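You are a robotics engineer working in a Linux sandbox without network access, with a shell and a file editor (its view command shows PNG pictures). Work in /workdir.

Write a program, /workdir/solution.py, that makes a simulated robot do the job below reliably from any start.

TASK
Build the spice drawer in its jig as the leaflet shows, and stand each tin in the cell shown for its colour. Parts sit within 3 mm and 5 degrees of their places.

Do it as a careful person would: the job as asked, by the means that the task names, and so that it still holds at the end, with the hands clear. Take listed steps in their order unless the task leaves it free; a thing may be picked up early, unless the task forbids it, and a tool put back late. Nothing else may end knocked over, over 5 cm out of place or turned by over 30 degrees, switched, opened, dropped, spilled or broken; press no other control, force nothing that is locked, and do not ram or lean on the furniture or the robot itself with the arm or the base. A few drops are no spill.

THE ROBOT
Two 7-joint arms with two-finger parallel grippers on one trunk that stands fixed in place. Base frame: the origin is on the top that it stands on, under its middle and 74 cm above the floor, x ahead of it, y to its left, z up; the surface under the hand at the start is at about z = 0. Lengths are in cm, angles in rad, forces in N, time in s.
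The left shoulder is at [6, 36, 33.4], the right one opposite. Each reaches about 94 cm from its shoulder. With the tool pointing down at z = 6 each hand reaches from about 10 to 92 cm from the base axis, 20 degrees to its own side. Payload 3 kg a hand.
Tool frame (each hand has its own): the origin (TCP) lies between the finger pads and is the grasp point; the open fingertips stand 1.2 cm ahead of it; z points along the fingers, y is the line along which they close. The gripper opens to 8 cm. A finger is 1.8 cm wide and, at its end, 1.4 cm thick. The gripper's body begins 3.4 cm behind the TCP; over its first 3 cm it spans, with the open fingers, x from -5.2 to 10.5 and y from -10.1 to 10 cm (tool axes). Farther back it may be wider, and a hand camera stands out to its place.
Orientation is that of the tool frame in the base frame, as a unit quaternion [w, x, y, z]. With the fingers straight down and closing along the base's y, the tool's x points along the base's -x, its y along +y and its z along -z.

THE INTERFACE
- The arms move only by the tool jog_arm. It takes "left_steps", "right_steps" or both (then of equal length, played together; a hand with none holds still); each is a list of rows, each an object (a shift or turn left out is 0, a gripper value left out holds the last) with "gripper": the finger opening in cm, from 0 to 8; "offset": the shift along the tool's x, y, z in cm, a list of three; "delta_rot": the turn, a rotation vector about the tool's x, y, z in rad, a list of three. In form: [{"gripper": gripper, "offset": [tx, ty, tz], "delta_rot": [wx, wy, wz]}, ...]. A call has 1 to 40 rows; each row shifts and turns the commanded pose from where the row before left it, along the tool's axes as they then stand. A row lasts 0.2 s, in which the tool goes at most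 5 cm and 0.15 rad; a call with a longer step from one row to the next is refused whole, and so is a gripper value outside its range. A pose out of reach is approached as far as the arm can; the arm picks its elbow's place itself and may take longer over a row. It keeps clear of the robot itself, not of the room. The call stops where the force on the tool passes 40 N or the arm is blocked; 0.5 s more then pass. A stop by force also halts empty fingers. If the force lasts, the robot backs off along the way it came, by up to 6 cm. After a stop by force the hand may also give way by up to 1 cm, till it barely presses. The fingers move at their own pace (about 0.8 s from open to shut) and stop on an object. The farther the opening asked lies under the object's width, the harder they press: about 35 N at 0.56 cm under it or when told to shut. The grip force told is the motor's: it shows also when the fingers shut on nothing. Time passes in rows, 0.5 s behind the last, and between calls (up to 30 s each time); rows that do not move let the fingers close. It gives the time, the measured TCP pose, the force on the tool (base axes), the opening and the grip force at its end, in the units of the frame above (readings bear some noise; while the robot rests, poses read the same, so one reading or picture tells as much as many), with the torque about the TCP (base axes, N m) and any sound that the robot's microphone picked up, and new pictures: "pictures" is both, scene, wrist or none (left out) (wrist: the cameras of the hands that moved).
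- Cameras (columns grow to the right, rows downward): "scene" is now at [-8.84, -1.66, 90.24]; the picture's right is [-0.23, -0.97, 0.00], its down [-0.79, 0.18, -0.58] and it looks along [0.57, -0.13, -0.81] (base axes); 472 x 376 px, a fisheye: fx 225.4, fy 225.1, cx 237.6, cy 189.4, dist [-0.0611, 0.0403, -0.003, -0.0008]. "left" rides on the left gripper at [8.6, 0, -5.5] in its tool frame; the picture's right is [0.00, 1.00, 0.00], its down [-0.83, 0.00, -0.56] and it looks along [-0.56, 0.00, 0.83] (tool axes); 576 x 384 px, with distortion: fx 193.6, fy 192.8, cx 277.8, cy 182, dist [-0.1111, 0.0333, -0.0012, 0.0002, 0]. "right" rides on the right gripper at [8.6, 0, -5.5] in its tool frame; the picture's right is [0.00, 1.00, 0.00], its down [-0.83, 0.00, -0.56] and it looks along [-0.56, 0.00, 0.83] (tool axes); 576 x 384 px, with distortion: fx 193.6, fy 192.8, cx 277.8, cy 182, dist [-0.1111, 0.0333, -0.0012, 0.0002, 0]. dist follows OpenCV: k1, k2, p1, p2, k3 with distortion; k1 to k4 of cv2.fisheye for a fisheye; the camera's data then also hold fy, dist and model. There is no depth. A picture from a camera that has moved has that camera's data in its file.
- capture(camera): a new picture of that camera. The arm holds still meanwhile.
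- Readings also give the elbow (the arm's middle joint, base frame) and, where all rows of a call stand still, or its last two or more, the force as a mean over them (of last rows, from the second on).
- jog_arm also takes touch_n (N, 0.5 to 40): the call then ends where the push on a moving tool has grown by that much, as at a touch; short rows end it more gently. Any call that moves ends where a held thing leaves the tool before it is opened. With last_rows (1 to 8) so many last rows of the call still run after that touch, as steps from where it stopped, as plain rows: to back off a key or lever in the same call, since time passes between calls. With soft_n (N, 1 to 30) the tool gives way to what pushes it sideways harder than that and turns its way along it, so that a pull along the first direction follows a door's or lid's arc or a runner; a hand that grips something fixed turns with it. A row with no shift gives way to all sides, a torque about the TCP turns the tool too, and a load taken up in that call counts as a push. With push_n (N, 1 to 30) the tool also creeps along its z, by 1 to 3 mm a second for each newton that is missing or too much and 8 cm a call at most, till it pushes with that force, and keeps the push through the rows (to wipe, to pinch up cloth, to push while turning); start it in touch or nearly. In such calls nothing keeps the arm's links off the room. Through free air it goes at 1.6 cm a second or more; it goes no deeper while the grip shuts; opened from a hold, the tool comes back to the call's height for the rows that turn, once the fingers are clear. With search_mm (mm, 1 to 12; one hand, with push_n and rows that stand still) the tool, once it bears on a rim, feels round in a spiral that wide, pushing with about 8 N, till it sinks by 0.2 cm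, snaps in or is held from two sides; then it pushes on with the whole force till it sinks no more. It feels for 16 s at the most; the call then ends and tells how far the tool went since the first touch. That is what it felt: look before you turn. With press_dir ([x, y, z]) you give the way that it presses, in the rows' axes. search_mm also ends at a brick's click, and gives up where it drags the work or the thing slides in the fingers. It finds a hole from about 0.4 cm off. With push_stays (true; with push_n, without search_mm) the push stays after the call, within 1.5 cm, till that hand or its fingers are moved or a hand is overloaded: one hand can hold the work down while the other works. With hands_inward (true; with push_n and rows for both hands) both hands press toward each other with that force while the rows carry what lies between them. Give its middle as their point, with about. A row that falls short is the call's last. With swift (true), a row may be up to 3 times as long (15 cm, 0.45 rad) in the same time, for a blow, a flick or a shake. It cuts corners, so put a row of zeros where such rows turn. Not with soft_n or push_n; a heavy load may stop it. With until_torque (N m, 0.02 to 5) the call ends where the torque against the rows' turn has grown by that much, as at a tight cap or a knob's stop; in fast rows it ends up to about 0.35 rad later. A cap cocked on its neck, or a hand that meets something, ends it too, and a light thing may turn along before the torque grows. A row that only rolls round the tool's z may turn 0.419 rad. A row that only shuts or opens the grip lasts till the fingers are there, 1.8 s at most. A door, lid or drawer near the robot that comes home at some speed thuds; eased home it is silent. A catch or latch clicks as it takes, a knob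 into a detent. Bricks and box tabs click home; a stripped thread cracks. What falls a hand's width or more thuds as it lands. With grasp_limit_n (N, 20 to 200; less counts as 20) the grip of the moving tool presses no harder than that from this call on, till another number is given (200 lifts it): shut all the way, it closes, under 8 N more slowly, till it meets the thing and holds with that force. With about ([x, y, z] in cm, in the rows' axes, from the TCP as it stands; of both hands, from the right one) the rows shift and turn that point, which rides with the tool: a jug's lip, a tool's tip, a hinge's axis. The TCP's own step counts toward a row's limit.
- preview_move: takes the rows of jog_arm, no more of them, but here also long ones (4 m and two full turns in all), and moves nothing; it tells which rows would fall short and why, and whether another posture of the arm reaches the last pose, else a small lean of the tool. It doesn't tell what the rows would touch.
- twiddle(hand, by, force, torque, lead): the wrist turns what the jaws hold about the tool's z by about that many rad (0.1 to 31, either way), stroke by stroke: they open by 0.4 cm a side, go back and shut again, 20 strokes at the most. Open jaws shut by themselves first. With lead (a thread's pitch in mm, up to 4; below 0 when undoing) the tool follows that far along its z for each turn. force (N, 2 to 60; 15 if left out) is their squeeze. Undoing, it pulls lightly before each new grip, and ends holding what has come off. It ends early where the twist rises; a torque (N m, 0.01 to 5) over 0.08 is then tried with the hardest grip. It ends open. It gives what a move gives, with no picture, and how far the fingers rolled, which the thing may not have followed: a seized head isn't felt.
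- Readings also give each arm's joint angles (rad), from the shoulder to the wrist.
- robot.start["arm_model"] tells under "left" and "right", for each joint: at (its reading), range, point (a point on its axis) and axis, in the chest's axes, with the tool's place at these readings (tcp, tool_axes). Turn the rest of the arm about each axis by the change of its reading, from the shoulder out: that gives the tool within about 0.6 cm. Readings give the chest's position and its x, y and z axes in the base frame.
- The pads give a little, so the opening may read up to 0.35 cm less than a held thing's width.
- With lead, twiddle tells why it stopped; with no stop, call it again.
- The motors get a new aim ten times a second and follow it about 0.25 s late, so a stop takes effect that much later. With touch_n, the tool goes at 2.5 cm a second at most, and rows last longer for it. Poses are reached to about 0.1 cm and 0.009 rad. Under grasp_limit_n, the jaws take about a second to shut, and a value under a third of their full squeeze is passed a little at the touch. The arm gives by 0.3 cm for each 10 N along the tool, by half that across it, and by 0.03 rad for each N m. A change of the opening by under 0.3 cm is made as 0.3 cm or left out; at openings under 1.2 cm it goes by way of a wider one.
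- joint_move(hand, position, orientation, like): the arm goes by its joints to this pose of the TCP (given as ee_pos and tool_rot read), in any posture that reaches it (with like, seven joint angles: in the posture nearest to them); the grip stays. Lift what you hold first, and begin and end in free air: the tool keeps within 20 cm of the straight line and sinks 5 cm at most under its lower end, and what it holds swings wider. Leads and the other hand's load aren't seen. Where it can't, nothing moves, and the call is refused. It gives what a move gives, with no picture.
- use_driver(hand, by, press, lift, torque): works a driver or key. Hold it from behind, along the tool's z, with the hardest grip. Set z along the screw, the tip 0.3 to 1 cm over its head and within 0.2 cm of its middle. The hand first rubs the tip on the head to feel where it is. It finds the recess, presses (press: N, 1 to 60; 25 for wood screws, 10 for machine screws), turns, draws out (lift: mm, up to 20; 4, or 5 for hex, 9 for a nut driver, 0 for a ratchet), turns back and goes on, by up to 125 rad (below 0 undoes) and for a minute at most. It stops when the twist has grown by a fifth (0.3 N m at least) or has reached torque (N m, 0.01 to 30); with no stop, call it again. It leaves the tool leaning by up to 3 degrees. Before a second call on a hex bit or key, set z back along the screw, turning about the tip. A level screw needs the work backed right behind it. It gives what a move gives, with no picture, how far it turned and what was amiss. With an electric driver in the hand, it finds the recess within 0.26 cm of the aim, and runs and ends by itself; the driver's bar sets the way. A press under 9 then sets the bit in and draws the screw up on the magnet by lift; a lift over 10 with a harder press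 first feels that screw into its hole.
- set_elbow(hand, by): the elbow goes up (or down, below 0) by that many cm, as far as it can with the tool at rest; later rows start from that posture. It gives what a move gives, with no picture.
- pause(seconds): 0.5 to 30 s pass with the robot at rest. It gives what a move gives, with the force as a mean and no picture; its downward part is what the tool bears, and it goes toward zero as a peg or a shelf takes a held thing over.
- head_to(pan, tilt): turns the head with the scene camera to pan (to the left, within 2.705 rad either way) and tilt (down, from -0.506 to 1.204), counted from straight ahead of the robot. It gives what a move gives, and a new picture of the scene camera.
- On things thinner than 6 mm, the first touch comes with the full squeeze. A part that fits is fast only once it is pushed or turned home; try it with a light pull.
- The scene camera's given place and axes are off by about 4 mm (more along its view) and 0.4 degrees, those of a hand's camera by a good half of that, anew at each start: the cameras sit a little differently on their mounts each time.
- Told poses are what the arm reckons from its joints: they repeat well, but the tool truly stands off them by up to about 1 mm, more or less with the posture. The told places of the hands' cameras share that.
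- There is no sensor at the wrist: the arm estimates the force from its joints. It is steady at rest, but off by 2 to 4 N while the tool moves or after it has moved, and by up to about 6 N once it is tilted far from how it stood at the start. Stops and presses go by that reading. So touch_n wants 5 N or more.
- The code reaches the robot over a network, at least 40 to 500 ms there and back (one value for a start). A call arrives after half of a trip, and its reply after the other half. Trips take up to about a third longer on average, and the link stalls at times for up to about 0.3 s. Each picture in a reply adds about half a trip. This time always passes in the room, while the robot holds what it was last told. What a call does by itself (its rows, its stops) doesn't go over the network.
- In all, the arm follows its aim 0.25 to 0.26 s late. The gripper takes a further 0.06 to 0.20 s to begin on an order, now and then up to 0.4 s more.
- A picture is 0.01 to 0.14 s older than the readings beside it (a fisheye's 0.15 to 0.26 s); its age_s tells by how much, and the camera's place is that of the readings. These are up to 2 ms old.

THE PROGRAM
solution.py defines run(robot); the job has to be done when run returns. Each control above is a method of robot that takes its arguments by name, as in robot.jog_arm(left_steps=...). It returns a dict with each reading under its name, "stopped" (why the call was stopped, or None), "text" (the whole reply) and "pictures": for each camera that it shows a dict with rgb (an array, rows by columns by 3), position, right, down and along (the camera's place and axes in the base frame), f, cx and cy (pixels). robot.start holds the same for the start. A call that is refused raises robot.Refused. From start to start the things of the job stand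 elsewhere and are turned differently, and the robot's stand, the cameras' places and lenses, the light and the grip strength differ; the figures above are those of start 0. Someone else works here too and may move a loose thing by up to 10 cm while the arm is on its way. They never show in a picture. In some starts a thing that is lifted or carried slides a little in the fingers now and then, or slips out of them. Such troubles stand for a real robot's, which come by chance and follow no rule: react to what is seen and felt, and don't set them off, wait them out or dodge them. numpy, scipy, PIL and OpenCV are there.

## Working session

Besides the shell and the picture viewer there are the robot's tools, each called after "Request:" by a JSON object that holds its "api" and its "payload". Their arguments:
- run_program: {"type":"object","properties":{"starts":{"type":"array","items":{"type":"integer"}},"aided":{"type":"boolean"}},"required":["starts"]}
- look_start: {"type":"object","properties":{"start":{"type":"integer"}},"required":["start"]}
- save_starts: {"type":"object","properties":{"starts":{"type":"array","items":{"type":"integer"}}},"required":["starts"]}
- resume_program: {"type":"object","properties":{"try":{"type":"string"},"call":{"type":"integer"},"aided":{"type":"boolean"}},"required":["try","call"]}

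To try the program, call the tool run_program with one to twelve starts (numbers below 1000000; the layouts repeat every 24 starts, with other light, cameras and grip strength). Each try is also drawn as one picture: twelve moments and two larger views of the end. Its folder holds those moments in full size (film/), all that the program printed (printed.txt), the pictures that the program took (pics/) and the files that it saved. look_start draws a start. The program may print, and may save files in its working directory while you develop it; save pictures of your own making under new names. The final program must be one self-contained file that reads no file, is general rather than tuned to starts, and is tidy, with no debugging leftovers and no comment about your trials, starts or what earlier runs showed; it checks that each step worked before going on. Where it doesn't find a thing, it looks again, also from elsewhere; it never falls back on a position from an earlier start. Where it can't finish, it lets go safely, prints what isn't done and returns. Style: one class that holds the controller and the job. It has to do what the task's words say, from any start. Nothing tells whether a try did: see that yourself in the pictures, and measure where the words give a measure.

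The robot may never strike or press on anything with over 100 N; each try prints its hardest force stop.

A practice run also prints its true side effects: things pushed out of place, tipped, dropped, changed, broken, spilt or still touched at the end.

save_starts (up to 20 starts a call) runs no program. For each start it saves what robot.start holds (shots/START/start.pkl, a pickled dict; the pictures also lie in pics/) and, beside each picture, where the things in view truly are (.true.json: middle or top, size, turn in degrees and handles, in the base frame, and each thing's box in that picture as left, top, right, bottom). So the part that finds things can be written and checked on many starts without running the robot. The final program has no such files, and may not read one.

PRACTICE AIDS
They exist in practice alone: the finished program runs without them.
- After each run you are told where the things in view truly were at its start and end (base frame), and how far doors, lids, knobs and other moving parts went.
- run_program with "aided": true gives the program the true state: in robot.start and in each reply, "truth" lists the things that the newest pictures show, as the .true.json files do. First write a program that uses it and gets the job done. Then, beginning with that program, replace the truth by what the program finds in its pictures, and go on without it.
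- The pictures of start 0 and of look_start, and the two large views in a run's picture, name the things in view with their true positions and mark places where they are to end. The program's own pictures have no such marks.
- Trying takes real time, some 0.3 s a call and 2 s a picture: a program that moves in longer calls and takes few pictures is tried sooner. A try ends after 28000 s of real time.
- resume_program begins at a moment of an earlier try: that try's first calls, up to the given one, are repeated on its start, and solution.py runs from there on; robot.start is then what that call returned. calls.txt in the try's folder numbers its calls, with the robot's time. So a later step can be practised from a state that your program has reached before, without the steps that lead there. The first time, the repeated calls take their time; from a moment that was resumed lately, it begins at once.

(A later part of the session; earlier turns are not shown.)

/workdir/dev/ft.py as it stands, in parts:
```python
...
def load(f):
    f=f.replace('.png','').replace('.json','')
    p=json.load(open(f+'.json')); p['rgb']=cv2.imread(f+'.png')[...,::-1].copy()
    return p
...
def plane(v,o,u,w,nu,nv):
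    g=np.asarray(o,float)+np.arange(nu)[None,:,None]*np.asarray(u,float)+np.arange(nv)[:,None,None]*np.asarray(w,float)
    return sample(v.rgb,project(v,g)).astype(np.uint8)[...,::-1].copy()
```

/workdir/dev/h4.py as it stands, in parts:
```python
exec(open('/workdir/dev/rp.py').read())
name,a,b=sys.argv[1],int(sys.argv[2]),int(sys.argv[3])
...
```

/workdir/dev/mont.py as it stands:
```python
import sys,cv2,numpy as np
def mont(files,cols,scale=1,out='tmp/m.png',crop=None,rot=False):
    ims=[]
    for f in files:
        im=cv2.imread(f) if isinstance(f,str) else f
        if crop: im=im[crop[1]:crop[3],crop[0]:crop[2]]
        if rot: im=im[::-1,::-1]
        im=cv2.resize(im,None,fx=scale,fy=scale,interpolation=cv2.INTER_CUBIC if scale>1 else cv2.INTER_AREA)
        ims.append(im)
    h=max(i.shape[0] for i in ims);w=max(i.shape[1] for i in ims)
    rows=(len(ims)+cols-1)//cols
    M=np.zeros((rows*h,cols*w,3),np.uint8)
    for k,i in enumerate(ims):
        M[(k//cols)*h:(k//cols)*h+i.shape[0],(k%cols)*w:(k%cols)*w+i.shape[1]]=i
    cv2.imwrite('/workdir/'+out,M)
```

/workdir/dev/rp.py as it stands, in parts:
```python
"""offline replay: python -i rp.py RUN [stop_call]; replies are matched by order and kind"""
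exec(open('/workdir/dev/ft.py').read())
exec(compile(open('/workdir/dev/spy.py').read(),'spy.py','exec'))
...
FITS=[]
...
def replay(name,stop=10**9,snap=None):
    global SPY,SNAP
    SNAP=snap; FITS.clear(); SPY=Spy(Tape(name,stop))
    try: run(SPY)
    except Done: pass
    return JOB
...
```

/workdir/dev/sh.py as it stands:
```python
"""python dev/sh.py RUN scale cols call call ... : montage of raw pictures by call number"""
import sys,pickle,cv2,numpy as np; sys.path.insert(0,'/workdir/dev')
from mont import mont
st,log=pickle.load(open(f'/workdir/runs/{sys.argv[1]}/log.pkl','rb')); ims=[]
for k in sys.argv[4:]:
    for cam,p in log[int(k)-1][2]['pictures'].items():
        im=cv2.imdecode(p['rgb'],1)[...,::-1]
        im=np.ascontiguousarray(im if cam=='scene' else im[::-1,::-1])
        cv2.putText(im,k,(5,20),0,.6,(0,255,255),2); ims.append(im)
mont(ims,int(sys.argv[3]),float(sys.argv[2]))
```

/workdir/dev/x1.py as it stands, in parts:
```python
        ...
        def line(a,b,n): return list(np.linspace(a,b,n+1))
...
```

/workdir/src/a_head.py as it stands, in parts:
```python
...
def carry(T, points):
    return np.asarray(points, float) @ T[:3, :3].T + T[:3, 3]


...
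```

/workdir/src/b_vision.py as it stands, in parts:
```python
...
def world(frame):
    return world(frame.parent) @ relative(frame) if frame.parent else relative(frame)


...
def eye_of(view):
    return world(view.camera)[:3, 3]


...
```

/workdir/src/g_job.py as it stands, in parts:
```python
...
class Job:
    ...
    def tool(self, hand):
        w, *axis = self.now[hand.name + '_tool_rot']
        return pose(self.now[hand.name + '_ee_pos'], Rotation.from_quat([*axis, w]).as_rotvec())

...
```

View /workdir/tmp/m.png

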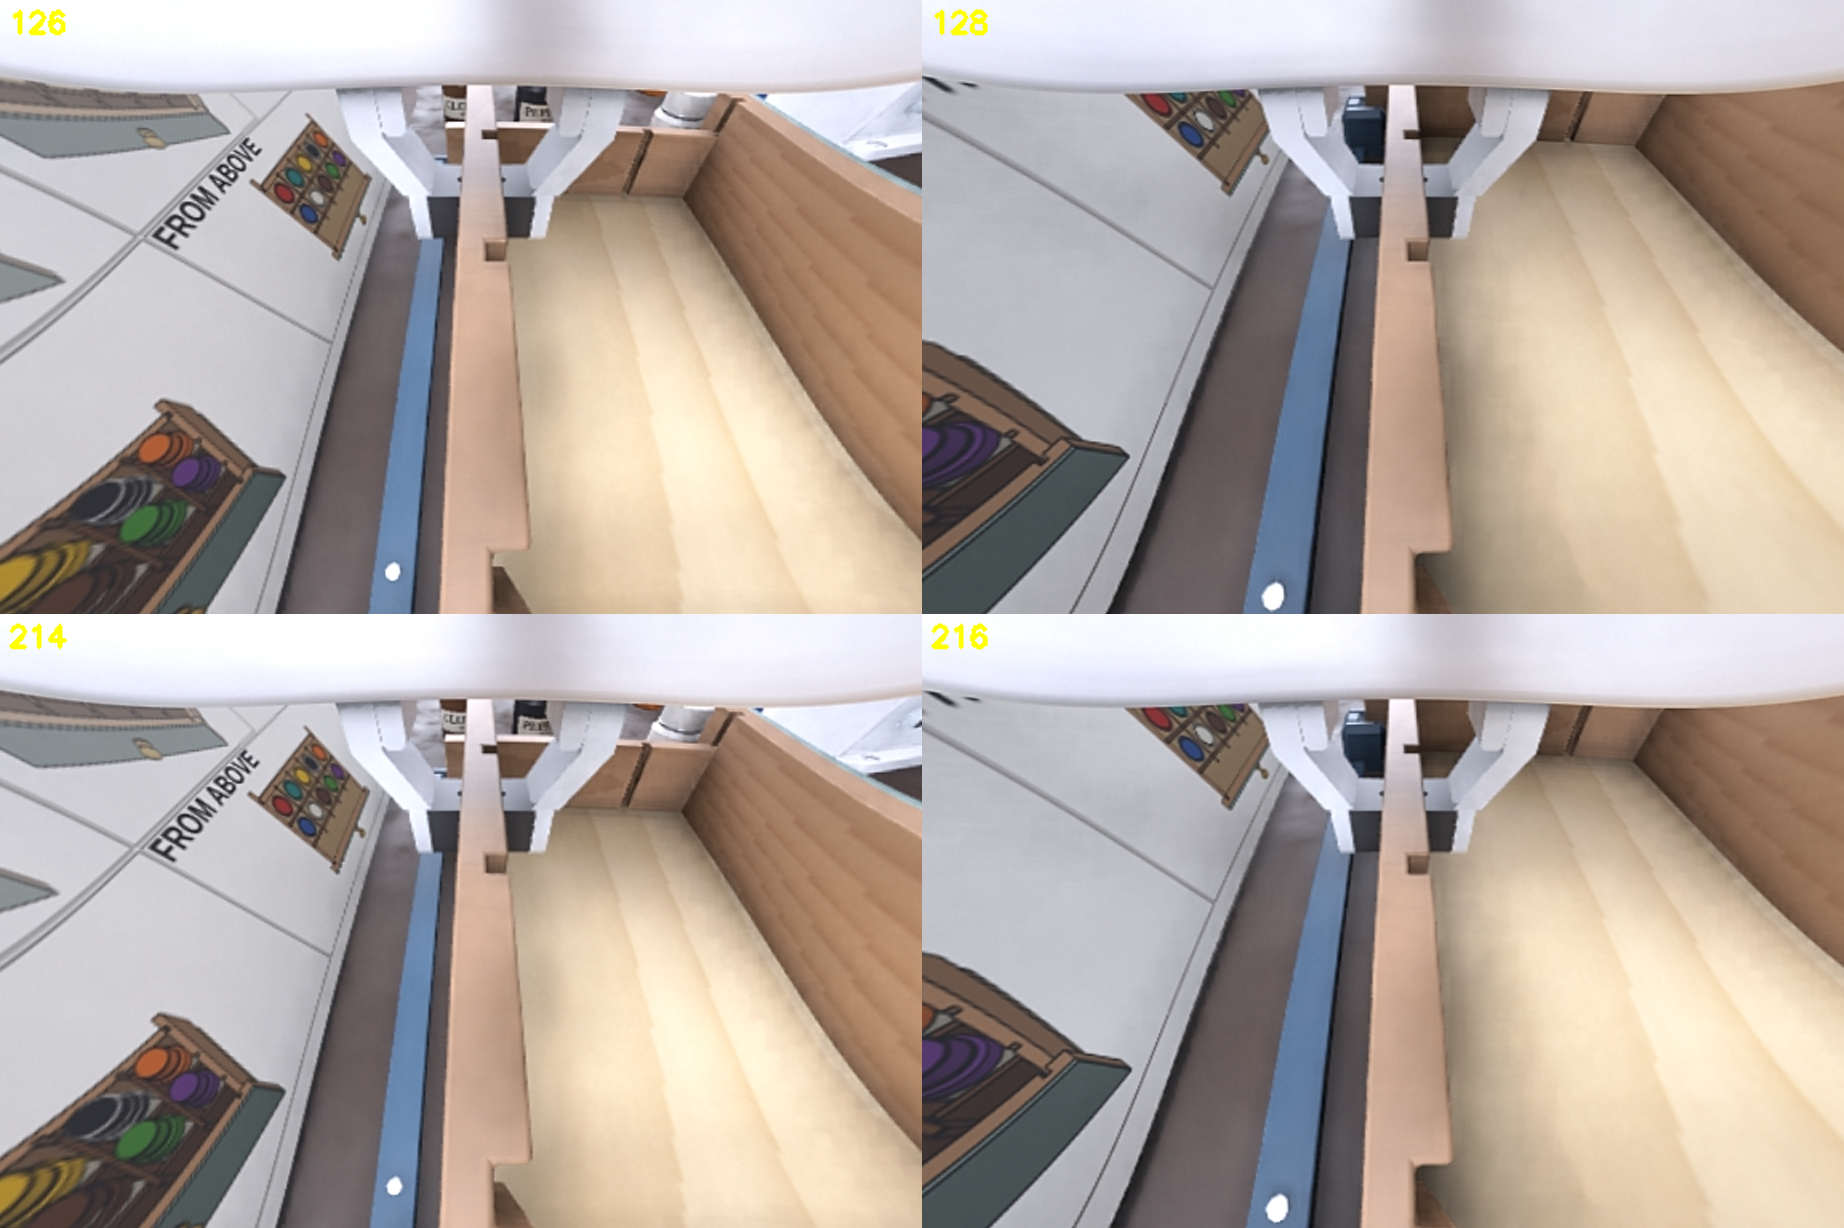

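```bash
cd /workdir/dev && cat > k1.py <<'EOF'
exec(open('/workdir/dev/rp.py').read())
import io,contextlib
with contextlib.redirect_stdout(io.StringIO()): replay(sys.argv[1],int(sys.argv[3]),(2.5,int(sys.argv[2])))
F=[(n,i) for n,i in FITS if i]; print([n for n,_ in F])
x0,x1=int(sys.argv[4]),int(sys.argv[5])
mont([i[-1][:,x0:x1] for n,i in F],len(F))
EOF
python k1.py 016_start6 126 128 520 960
```

```text
[126, 128]
```

View /workdir/tmp/m.png

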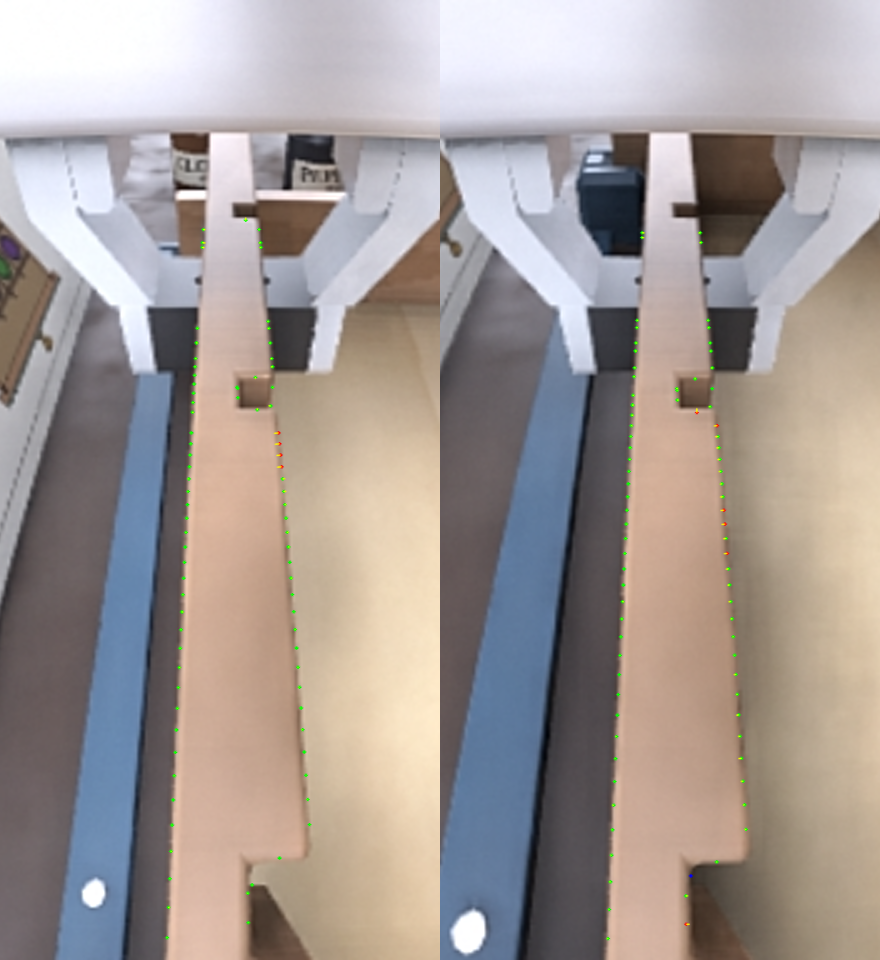

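```bash
cd /workdir && sed -n '98,122p' runs/016_start0/trace.txt | cut -c1-200; tail -22 runs/016_start8/trace.txt | grep "^ *#" | cut -c1-220; python dev/sh.py 016_start0 1.1 3 204 208 210 212 214 236
```

```text
  #196 seated front long divider T long di [35.4, 17.0, 2.6] y-90.0 t0 [0.8, 4.4] t 305.5
#200 == short divider 1 racked [45.44 56.96  0.68] [ 0.19  0.    0.   -1.16 -0.    0.2 ] share 0.85 T short d [45.9, 57.0, 2.4] y0.0 t0 [0.6, 4.2]
  #204 held 1 [-0.01  0.01 -0.  ] mnt [ 0.12 -0.    0.  ] jig [0.11 0.07 0.01 0.16 0.01 0.02] sh 0.79 0.00 tcp [47.53 57.02  3.77]
     #204 slip 0.52 sh 0.88 [ 0.01  0.   -5.55] tcp [47.53 57.02  3.77]
     #208 slip 0.56 sh 0.86 [-0.04 -0.13  4.73] tcp [42.61  7.95 10.17]
  #208 held 1 [ 0.01 -0.05 -0.02] mnt [ 0.11  0.   -0.02] jig [ 0.12  0.1  -0.02  0.24  0.14  0.07] sh 0.80 0.90 tcp [42.61  7.95 10.17] miss [-0.24 -0.09  6.51 -0.14  4.49 -0.21]
     #210 slip 0.22 sh 0.89 [-0.02 -0.11  1.22] tcp [42.66  8.1   9.39]
  #210 held 1 [-0.06 -0.07 -0.01] mnt [ 0.1   0.   -0.02] jig [ 0.13  0.07 -0.02  0.31  0.11  0.02] sh 0.78 0.90 tcp [42.66  8.1   9.39] miss [-0.14  0.09  5.79  0.29  1.45  0.16]
     #212 slip 0.14 sh 0.86 [ 0.02 -0.07 -1.42] tcp [42.65  7.99  9.15]
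  #212 held 2 [-0.06 -0.14 -0.03] mnt [ 0.11  0.01 -0.02] jig [ 0.13  0.11 -0.03  0.35  0.13  0.11] sh 0.78 0.89 tcp [42.65  7.99  9.15] miss [-0.13 -0.03  5.44 -0.09  0.02  0.1 ]
     #214 slip 0.58 sh 0.82 [-0.03 -0.02 -6.4 ] tcp [42.56  7.99  8.44]
  #214 ENTER short divider 1 6.0 [-0.1  0. ] False [-4.0, -1.1, 7.2]
  #214 INSERT short divider 1 (0, 0) False
  #218 STOP stopped in row 22 (left hand): the force on the tool changed by as much as was asked; the commanded pose now l [47.78, 57.01, 3.75] [0.9, -1.0, 0.0]
#224 == short divider 1 racked [45.78 56.9   0.69] [-0.05 -0.01 -0.01 -0.92  0.   -0.26] share 0.84 T short d [46.1, 57.0, 2.4] y0.0 t0 [0.6, 4.2]
  #228 held 1 [ 0.01 -0.01 -0.  ] mnt [ 0.12  0.   -0.  ] jig [ 0.13  0.11 -0.03  0.35  0.13  0.11] sh 0.77 0.00 tcp [47.84 57.02  3.68]
     #228 slip 0.70 sh 0.88 [-0.02  0.03 -7.25] tcp [47.84 57.02  3.68]
     #232 slip 0.46 sh 0.86 [ 0.01 -0.06  4.23] tcp [42.64  8.03 10.08]
  #232 held 1 [-0.02 -0.06 -0.02] mnt [ 0.1   0.01 -0.02] jig [ 0.08  0.1  -0.03  0.27  0.13  0.04] sh 0.78 0.91 tcp [42.64  8.03 10.08] miss [-0.21  0.01  6.44 -0.34  4.19 -0.58]
     #234 slip 0.18 sh 0.82 [ 0.   -0.1   0.88] tcp [42.68  8.08  9.34]
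  #234 held 2 [-0.02 -0.12 -0.03] mnt [ 0.11  0.01 -0.03] jig [ 0.09  0.1  -0.01  0.35  0.12  0.09] sh 0.81 0.90 tcp [42.68  8.08  9.34] miss [-0.05  0.04  5.53  0.11 -0.09  0.13]
     #236 slip 0.16 sh 0.86 [-0.01 -0.12 -0.82] tcp [42.57  8.02  8.51]
  #236 ENTER short divider 1 6.0 [-0.1  0. ] True [-2.7, 0.4, 7.4]
  #237 STOP stopped in row 4 (left hand): the force on the tool changed by as much as was asked; the commanded pose now li [42.63, 8.06, 8.28] [0.2, -1.3, 3.9]
  #237 INSERT short divider 1 (0, 0) False
  #238 STOP stopped in row 22 (left hand): the force on the tool changed by as much as was asked; the commanded pose now l [33.68, 43.13, 4.14] [-0.4, 0.3, 0.5]
#244 == front long divider racked [32.91 42.52  0.61] [-0.16 -0.02 -0.    0.   -0.   -0.01] share 0.85 T long di [33.2, 43.3, 2.4] y0.0 t0 [0.6, 4.2]
  #246 STOP stopped in row 3 (left hand): the force on the tool changed by as much as was asked; the commanded pose now li [39.45, 42.41, 5.44] [1.3, -1.4, 0.6]
```

View /workdir/tmp/m.png

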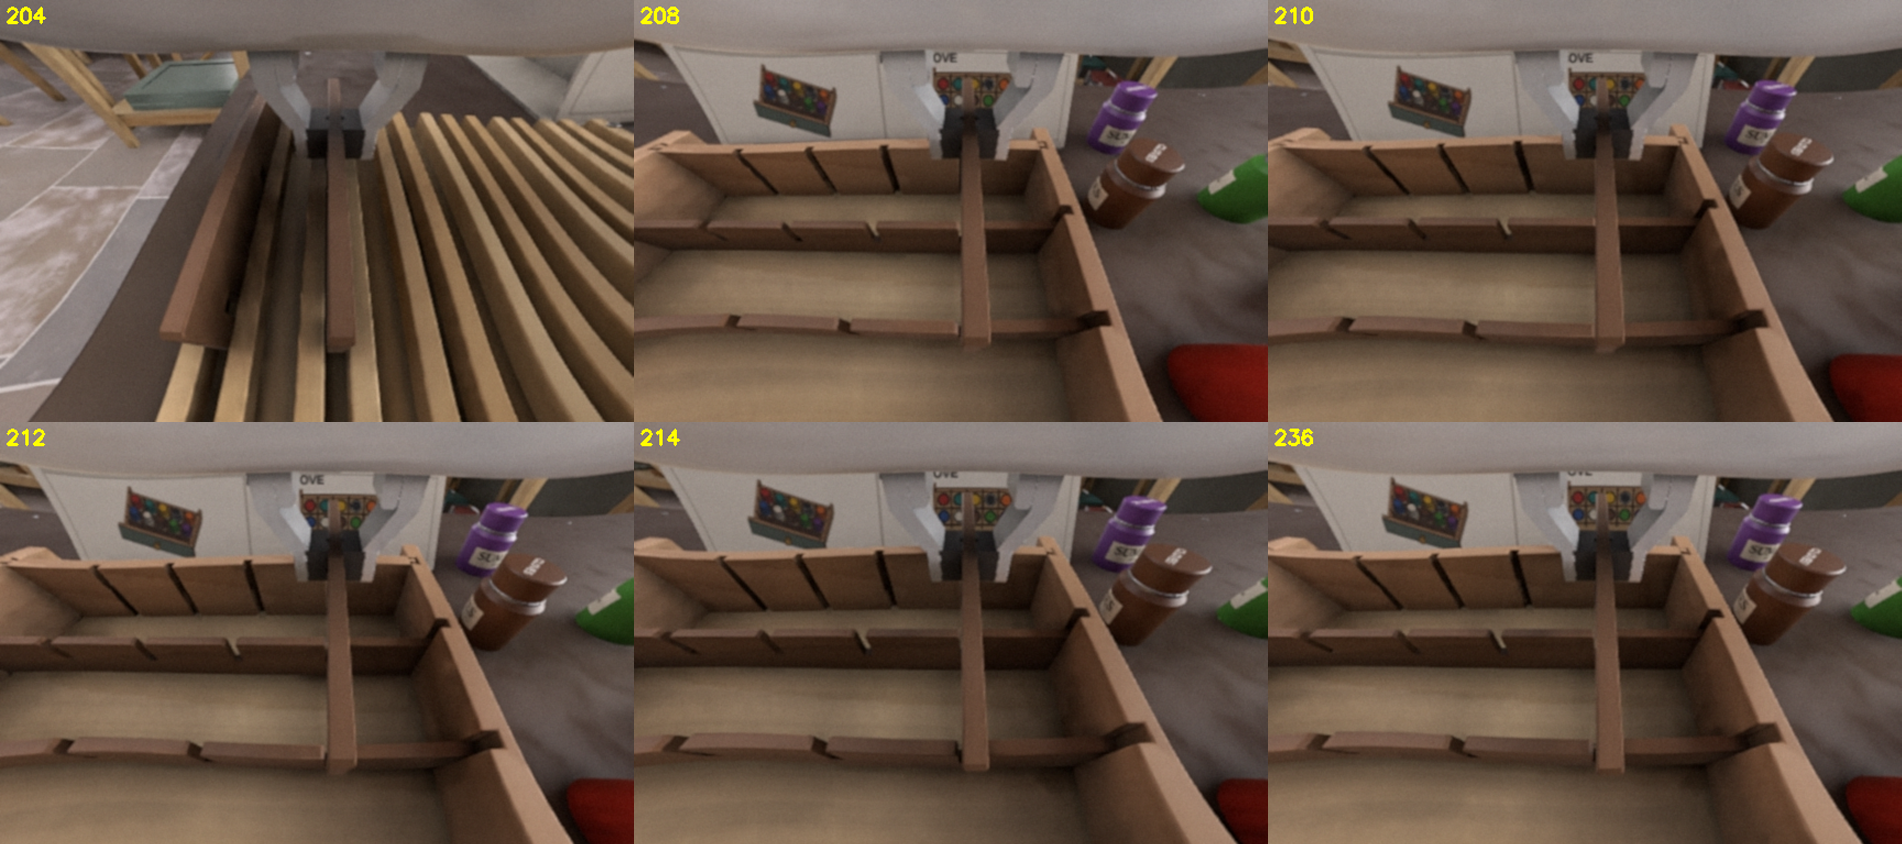

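```bash
cd /workdir/dev && python - <<'EOF'
import json,glob
for t in json.load(open('/workdir/start0/pics/000_left.true.json')) if glob.glob('/workdir/start0/pics/000_left.true.json') else json.load(open(glob.glob('/workdir/shots/0/pics/*left.true.json')[0])):
    print(t)
EOF
cat > k2.py <<'EOF'
exec(open('/workdir/dev/rp.py').read())
import io,contextlib
with contextlib.redirect_stdout(io.StringIO()): replay(sys.argv[1],int(sys.argv[3]),(2.5,int(sys.argv[2])))
F=[(n,i) for n,i in FITS if i]; print([n for n,_ in F])
x0,x1=int(sys.argv[4]),int(sys.argv[5])
mont([i[-1][:,x0:x1] for n,i in F],len(F))
EOF
python k1.py 016_start0 200 208 520 960
```

```text
time_s
things
[200, 204, 204, 208, 208]
```

View /workdir/tmp/m.png

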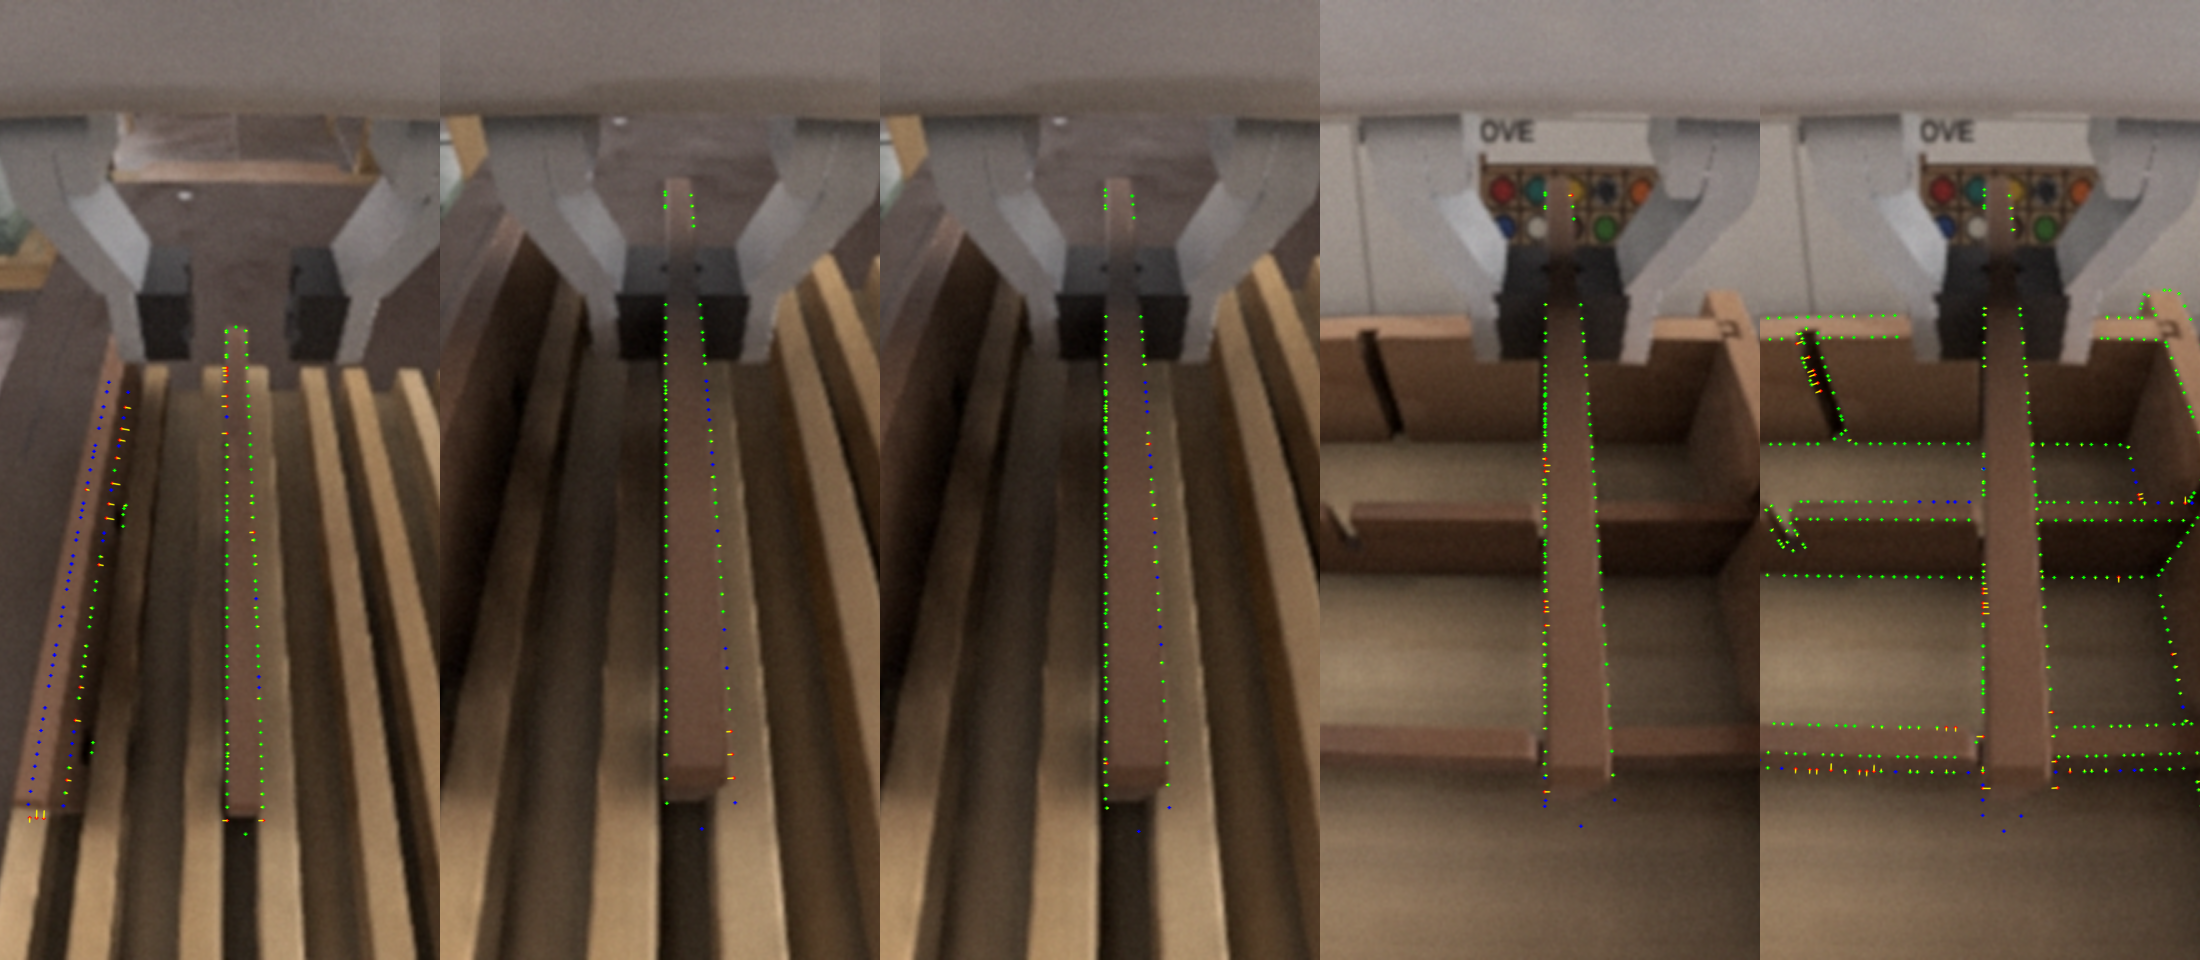

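```bash
cd /workdir/dev && python - <<'EOF'
import json,glob
seen=set()
for f in glob.glob('/workdir/shots/[06]/pics/*.true.json'):
  for t in json.load(open(f))['things']:
    if t['name'] not in seen and 'tin' not in t['name']: seen.add(t['name']); print(t)
EOF
cat > k3.py <<'EOF'
exec(open('/workdir/dev/rp.py').read())
import io,contextlib
V=[]
_mv=make_view
def make_view(*a,**k):
    v=_mv(*a,**k); v.n=SPY.n; V.append(v); return v
with contextlib.redirect_stdout(io.StringIO()): J=replay('016_start0',200)
ims=[]
Jw=world(J.jig); print(Jw[:3,3])
for v in V:
    if v.n in (44,84,119,142,165,200) or v.n>=199: print(v.n,eye_of(v))
# side face of the neighbouring short divider (y=43.7-0.3) and top planes
v=V[-1]
o=carry(Jw,(7.9,43.4,5)); ims.append(plane(v,o,Jw[:3,0]*.01,(0,0,-.01),1600,500))
o=carry(Jw,(7.9,45,4.2)); ims.append(plane(v,o,Jw[:3,0]*.01,Jw[:3,1]*-.01,1600,600))
for im in ims:
    for k in range(17): cv2.line(im,(k*100,0),(k*100,12),(0,255,255),1); cv2.putText(im,str(k-8),(k*100+3,25),0,.5,(0,255,255),1)
mont([np.clip(i*1.6,0,255).astype(np.uint8) for i in ims],1)
EOF
python k3.py
```

```text
{'name': 'drawer side', 'centre': [37.1, 18.5, 3.2], 'size': [20.8, 1.2, 5.2], 'yaw': 0.0, 'tilt': 0, 'foot_top_z': [0.6, 5.8], 'box': [201, 191, 212, 236]}
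{'name': 'drawer back', 'centre': [37.5, 25.9, 3.2], 'size': [30.5, 1.2, 5.2], 'yaw': 0.0, 'tilt': 0, 'foot_top_z': [0.6, 5.8], 'box': [181, 180, 199, 244]}
{'name': 'long divider', 'centre': [37.5, 29.6, 2.4], 'size': [30.5, 0.6, 3.6], 'yaw': 0.0, 'tilt': 0, 'foot_top_z': [0.6, 4.2], 'box': [173, 183, 192, 244]}
{'name': 'short divider', 'centre': [29.0, 37.0, 2.4], 'size': [13.4, 0.6, 3.6], 'yaw': 0.0, 'tilt': 0, 'foot_top_z': [0.6, 4.2], 'box': [158, 211, 170, 242]}
[29.97 17.    0.01]
44 [34.62 38.74 14.91]
200 [38.97 57.39 13.58]
```

View /workdir/tmp/m.png

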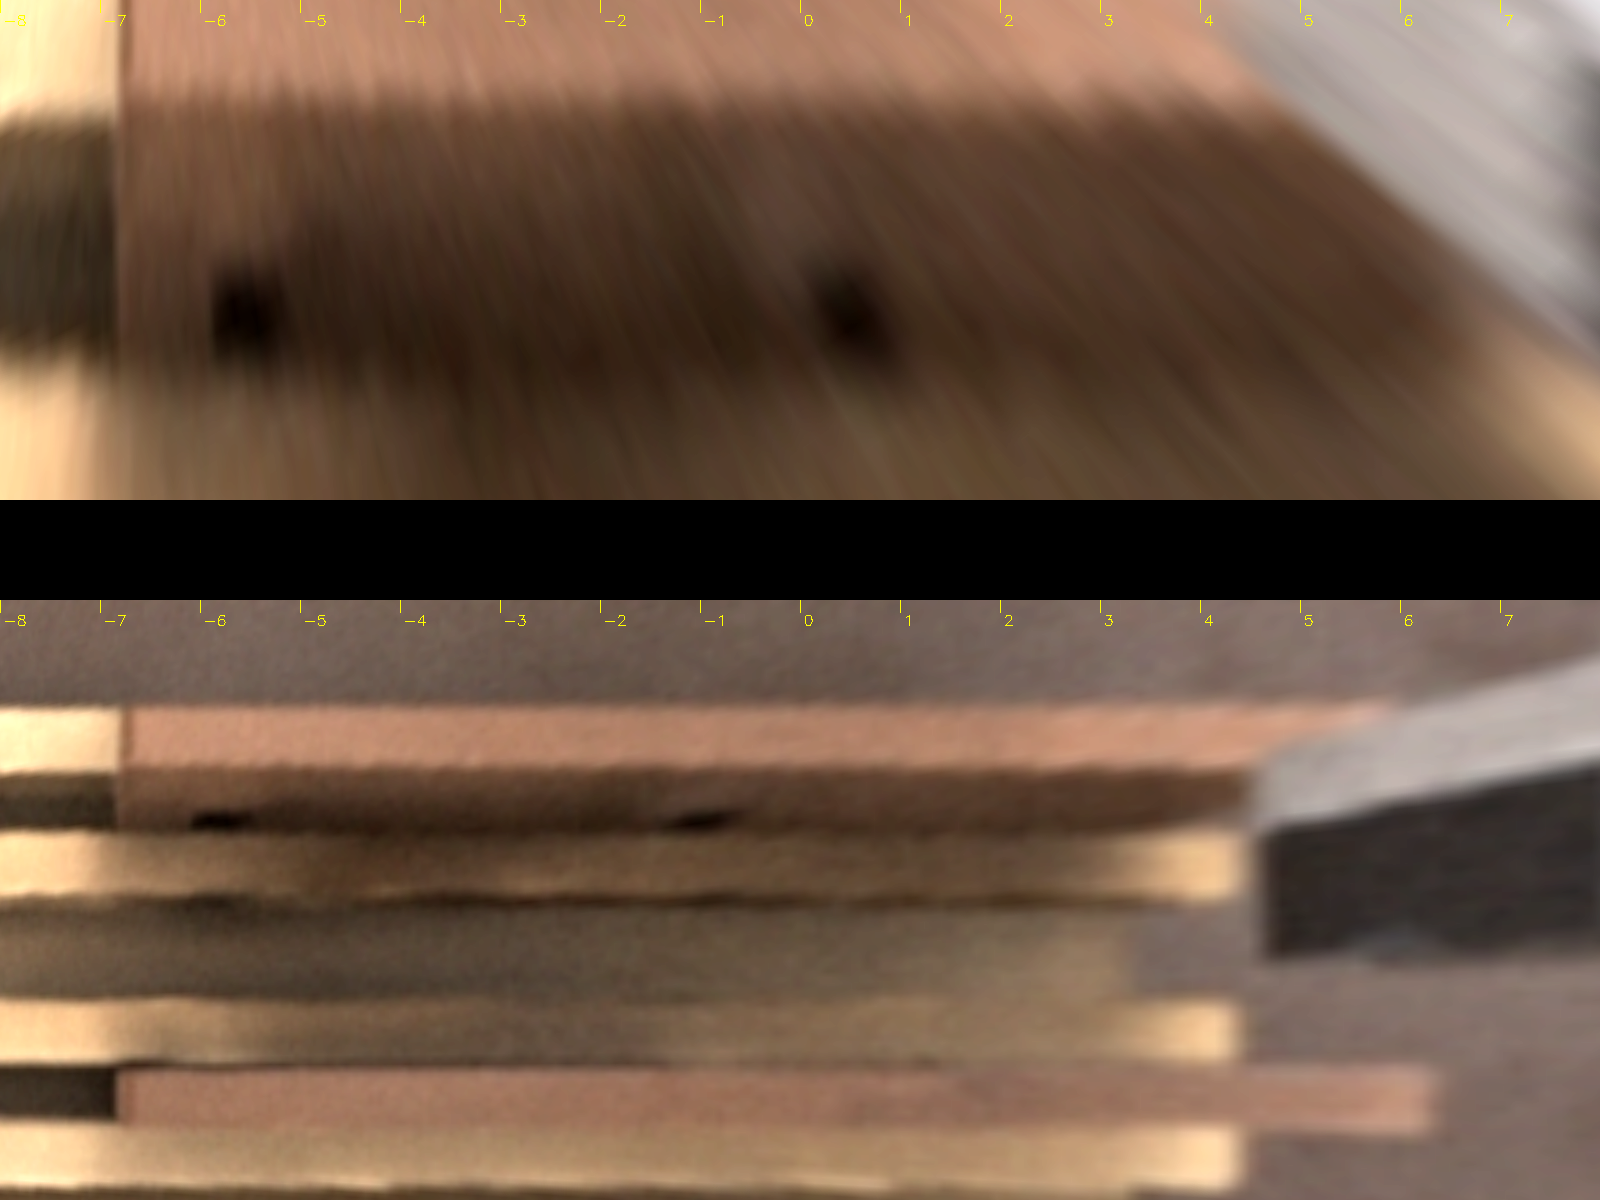

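```bash
cd /workdir/dev && cat > k4.py <<'EOF'
import sys,pickle,cv2,numpy as np
from mont import mont
st,log=pickle.load(open('/workdir/runs/016_start0/log.pkl','rb')); ims=[]
for k in (200,204,208,214,224,228,232,236,250,254,258):
    if log[k-1][0]!='capture': continue
    im=cv2.imdecode(log[k-1][2]['pictures']['left']['rgb'],1)[::-1,::-1,::-1]
    ims.append(np.clip(im[275:345,270:340]*1.7,0,255).astype(np.uint8))
mont(ims,4,6)
EOF
python k4.py
```

```text
(no output)
```

View /workdir/tmp/m.png

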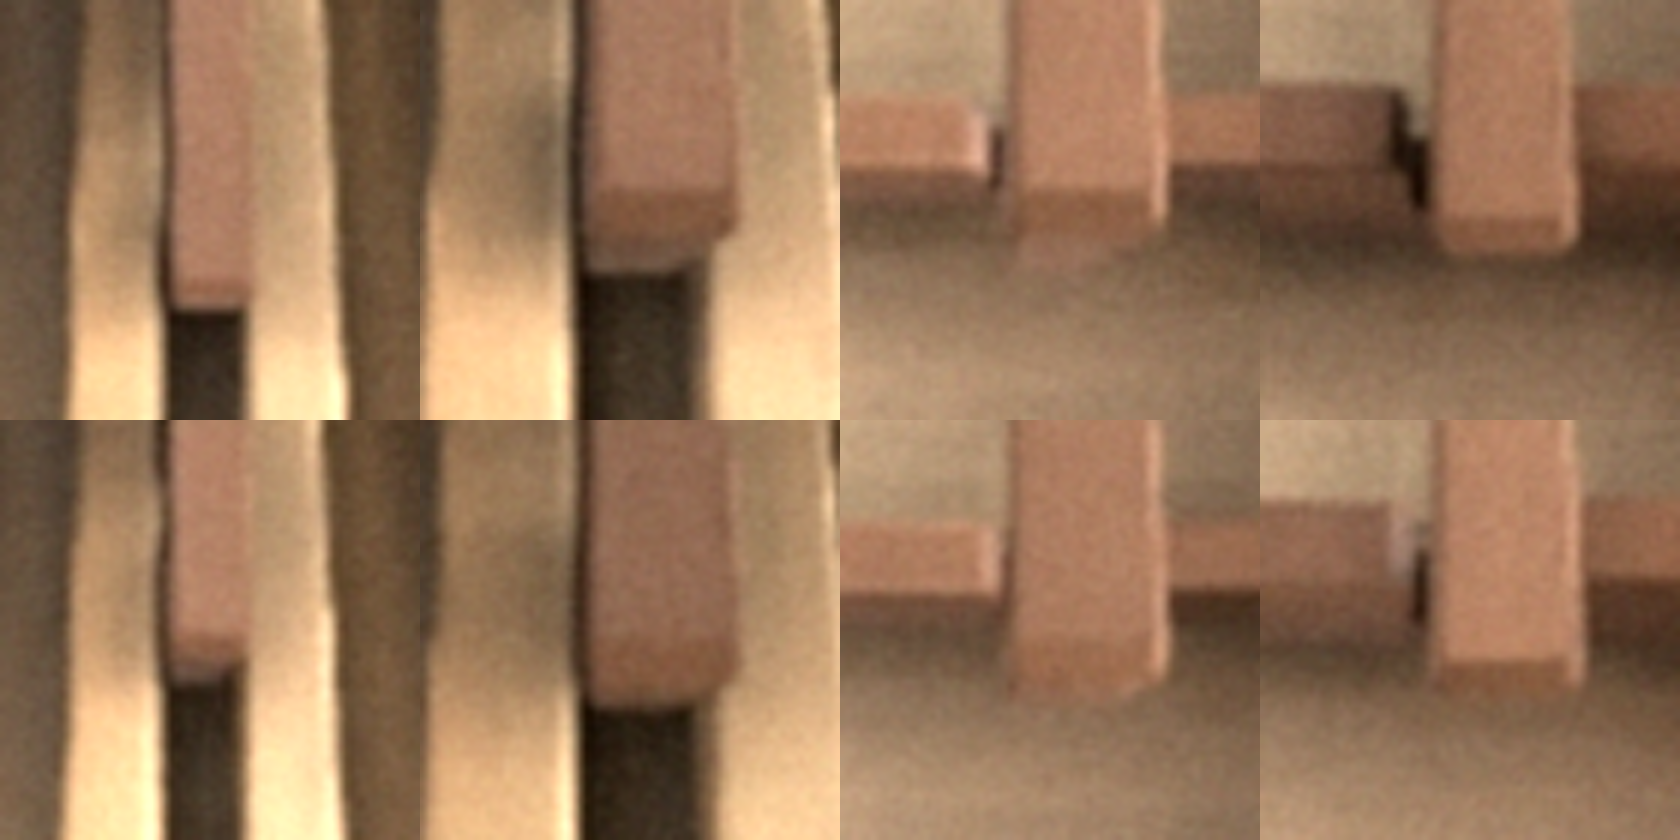

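```bash
cd /workdir && grep -n "==\|INSERT\|STOP\|ENTER" runs/016_start8/trace.txt | cut -c1-175 | sed 's/the force on the tool changed by as much as was asked; the commanded pose now//'; sed -n '/== front long/,$p' runs/016_start8/trace.txt | grep "held\|slip" | cut -c1-200 | head -24
```

```text
3:#44 == left side racked [31.92 28.42  0.59] [ 0.    0.01 -0.01  0.64 -0.   -0.04] share 0.98 T drawer  [32.1, 28.5, 3.2] y0.0 t0 [0.6, 5.8]
4:#56 == left side racked [37.45 28.4   0.58] [ 0.04 -0.01 -0.02  0.6   0.   -0.43] share 0.94 T drawer  [37.6, 28.5, 3.2] y0.0 t0 [0.6, 5.8]
12:  #68 ENTER left side 8.2 [0.25 0.  ] True [-0.1, 0.3, -1.9]
22:  #78 ENTER left side 3.7 [0.05 0.  ] True [-1.2, -0.5, -0.4]
23:  #79 STOP stopped in row 14 (left hand):  l [33.36, 22.39, 5.31] [0.1, -2.0, -0.2]
25:  #80 INSERT left side (0, 0) True
27:#87 == right side racked [31.91 32.14  0.52] [ 0.11 -0.02 -0.   -0.39  0.   -0.11] share 0.97 T drawer  [32.1, 32.2, 3.2] y0.0 t180 [0.6, 5.8]
28:#99 == right side racked [37.97 32.15  0.53] [ 0.06 -0.02  0.01  0.27 -0.   -0.02] share 0.96 T drawer  [38.1, 32.2, 3.2] y0.0 t180 [0.6, 5.8]
40:  #115 ENTER right side 8.2 [0.25 0.  ] True [1.4, -1.9, 0.0]
46:  #121 ENTER right side 3.7 [0.05 0.  ] True [-0.2, -1.2, -0.9]
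48:  #123 INSERT right side (0, 0) True
50:#130 == back racked [32.32 35.95  0.62] [-0.02  0.01 -0.03  0.44  0.    0.01] share 0.97 T drawer  [32.5, 35.9, 3.2] y0.0 t0 [0.6, 5.8]
51:#142 == back racked [37.28 35.99  0.6 ] [ 0.01 -0.04 -0.03  0.04  0.   -0.12] share 0.99 T drawer  [37.5, 36.0, 3.2] y0.0 t0 [0.6, 5.8]
62:  #158 ENTER back 6.0 [0 0] True [-0.4, -0.6, -1.6]
63:  #159 STOP stopped in row 25 (left hand):  l [42.44, 7.15, 5.37] [-1.8, -0.1, -0.4]
65:  #160 INSERT back (0, 0) True
67:#167 == rear long divider racked [32.34 39.48  0.55] [-0.03 -0.05 -0.01 -1.39  0.    0.24] share 0.67 T long di [32.5, 39.6, 2.4] y0.0 t0 [0.6, 4.2]
68:#179 == rear long divider racked [36.85 39.46  0.55] [-0.01  0.   -0.01 -1.16  0.   -0.01] share 0.96 T long di [37.0, 39.5, 2.4] y0.0 t0 [0.6, 4.2]
79:  #195 ENTER rear long divider 6.0 [0 0] True [0.6, -1.4, -0.2]
80:  #196 STOP stopped in row 26 (left hand):  l [36.21, 7.06, 3.75] [0.5, -0.3, 0.3]
82:  #197 INSERT rear long divider (0, 0) True
84:#204 == front long divider racked [31.99 42.6   0.63] [-0.26  0.04 -0.    0.41 -0.   -0.09] share 0.86 T long di [32.5, 43.3, 2.4] y0.0 t0 [0.6, 4.2]
85:  #209 STOP stopped in row 4 (left hand):  li [39.47, 43.19, 3.63] [-2.1, 3.9, -0.3]
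86:#216 == front long divider racked [33.76 42.53  0.63] [ 0.06  0.03  0.   -0.45 -0.    0.06] share 0.89 T long di [33.3, 43.3, 2.4] y0.0 t0 [0.6, 4.2]
99:  #234 ENTER front long divider 6.0 [0 0] False [0.0, -1.6, 0.5]
100:  #234 INSERT front long divider (0, 0) False
101:  #238 STOP stopped in row 22 (left hand):  l [33.68, 43.13, 4.14] [-0.4, 0.3, 0.5]
102:#244 == front long divider racked [32.91 42.52  0.61] [-0.16 -0.02 -0.    0.   -0.   -0.01] share 0.85 T long di [33.2, 43.3, 2.4] y0.0 t0 [0.6, 4.2]
103:  #246 STOP stopped in row 3 (left hand):  li [39.45, 42.41, 5.44] [1.3, -1.4, 0.6]
  #220 held 1 [ 0.09 -0.09  0.03] mnt [ 0.18  0.01 -0.01] jig [ 0.18 -0.06 -0.    0.15 -0.02  0.12] sh 0.74 0.00 tcp [33.71 43.02  3.73]
     #220 slip 0.24 sh 0.73 [-0.01  0.08  2.35] tcp [33.71 43.02  3.73]
     #224 slip 0.24 sh 0.84 [-0.03  0.14  0.67] tcp [30.25 13.98 10.39]
     #226 slip 0.04 sh 0.88 [ 0.    0.01 -0.17] tcp [30.23  7.04 10.48]
  #226 held 2 [ 0.07 -0.16  0.  ] mnt [ 0.17 -0.   -0.01] jig [ 0.18 -0.03  0.05 -0.12 -0.19  0.09] sh 0.86 0.97 tcp [30.23  7.04 10.48] miss [ 0.2   0.03  6.22 -0.01  0.55  0.25]
     #228 slip 0.10 sh 0.89 [ 0.01  0.03 -0.45] tcp [30.29  7.24  9.77]
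  #228 held 3 [ 0.07 -0.16 -0.  ] mnt [ 0.17  0.   -0.01] jig [ 0.18 -0.03  0.05 -0.11 -0.2   0.1 ] sh 0.86 0.97 tcp [30.29  7.24  9.77] miss [-0.01  0.1   5.53 -0.01  0.56  0.24]
     #230 slip 0.08 sh 0.89 [ 0.01  0.02 -0.36] tcp [30.13  7.3   9.79]
  #230 held 4 [ 0.07 -0.16 -0.01] mnt [ 0.17 -0.   -0.01] jig [ 0.19 -0.04  0.06 -0.1  -0.17  0.09] sh 0.86 0.97 tcp [30.13  7.3   9.79] miss [-0.03 -0.06  5.55  0.26 -0.27  0.24]
     #232 slip 0.09 sh 0.89 [ 0.01  0.02 -0.44] tcp [30.21  7.21  9.8 ]
  #232 held 5 [ 0.07 -0.16 -0.01] mnt [ 0.17  0.   -0.01] jig [ 0.19 -0.04  0.05 -0.1  -0.2   0.11] sh 0.86 0.97 tcp [30.21  7.21  9.8 ] miss [ 0.07 -0.02  5.54 -0.62 -0.53 -0.63]
     #234 slip 0.26 sh 0.88 [0.03 0.13 0.82] tcp [30.23  7.3   8.82]
```

```bash
cd /workdir/dev && cat > k5.py <<'EOF'
exec(open('/workdir/dev/rp.py').read())
import io,contextlib,copy
PH=[]
_hold=Job.hold; _slip=Job.slip
def hold(self,hand,thing,local):
    PH.append(dict(name=thing.name,local=local,views=[],run=RUN)); return _hold(self,hand,thing,local)
def slip(self,hand,view):
    v=copy.copy(view); v.bodies=[]; v.screens=[]; v.rgb=view.rgb.astype(np.uint8); v=copy.deepcopy(v); v.n=SPY.n; v.z=self.tool(hand)[2,3]
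    PH[-1]['views'].append(v); return _slip(self,hand,view)
Job.hold=hold; Job.slip=slip
for RUN in sys.argv[2:]:
    with contextlib.redirect_stdout(io.StringIO()): replay(RUN)
pickle.dump(PH,open(sys.argv[1],'wb')); print(len(PH))
EOF
python k5.py ../tmp/ph16a.pkl 016_start6 016_start8 & python k5.py ../tmp/ph16b.pkl 016_start0; wait
```

```text
11
13
```

```bash
cd /workdir/dev && cat > k6.py <<'EOF'
exec(open('/workdir/dev/ft.py').read())
PH=pickle.load(open('../tmp/ph16a.pkl','rb'))+pickle.load(open('../tmp/ph16b.pkl','rb'))
ims=[];seen=set()
for p in PH:
    key=(p['name'].split()[-1] if 'short' not in p['name'] else 'short',p['run'])
    if key in seen: continue
    seen.add(key)
    v=p['views'][2]; v.rgb=v.rgb.astype(np.float32); T=world(v.tool)
    im=plane(v,carry(T,(-11,-1,-.6)),T[:3,0]*.0125,T[:3,1]*.0125,1760,160)
    im=np.clip(im*(150/np.percentile(im[60:100],80)),0,255).astype(np.uint8)
    for k in range(22): cv2.line(im,(k*80,0),(k*80,12),(0,255,255),1); cv2.putText(im,str(k-11),(k*80+3,22),0,.4,(0,255,255),1)
    cv2.putText(im,p['name']+' '+p['run'][4:],(5,150),0,.5,(0,255,255),1)
    ims.append((key,im))
mont([i for k,i in sorted(ims,key=lambda x:x[0])],1)
EOF
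python k6.py
```

```text
(no output)
```

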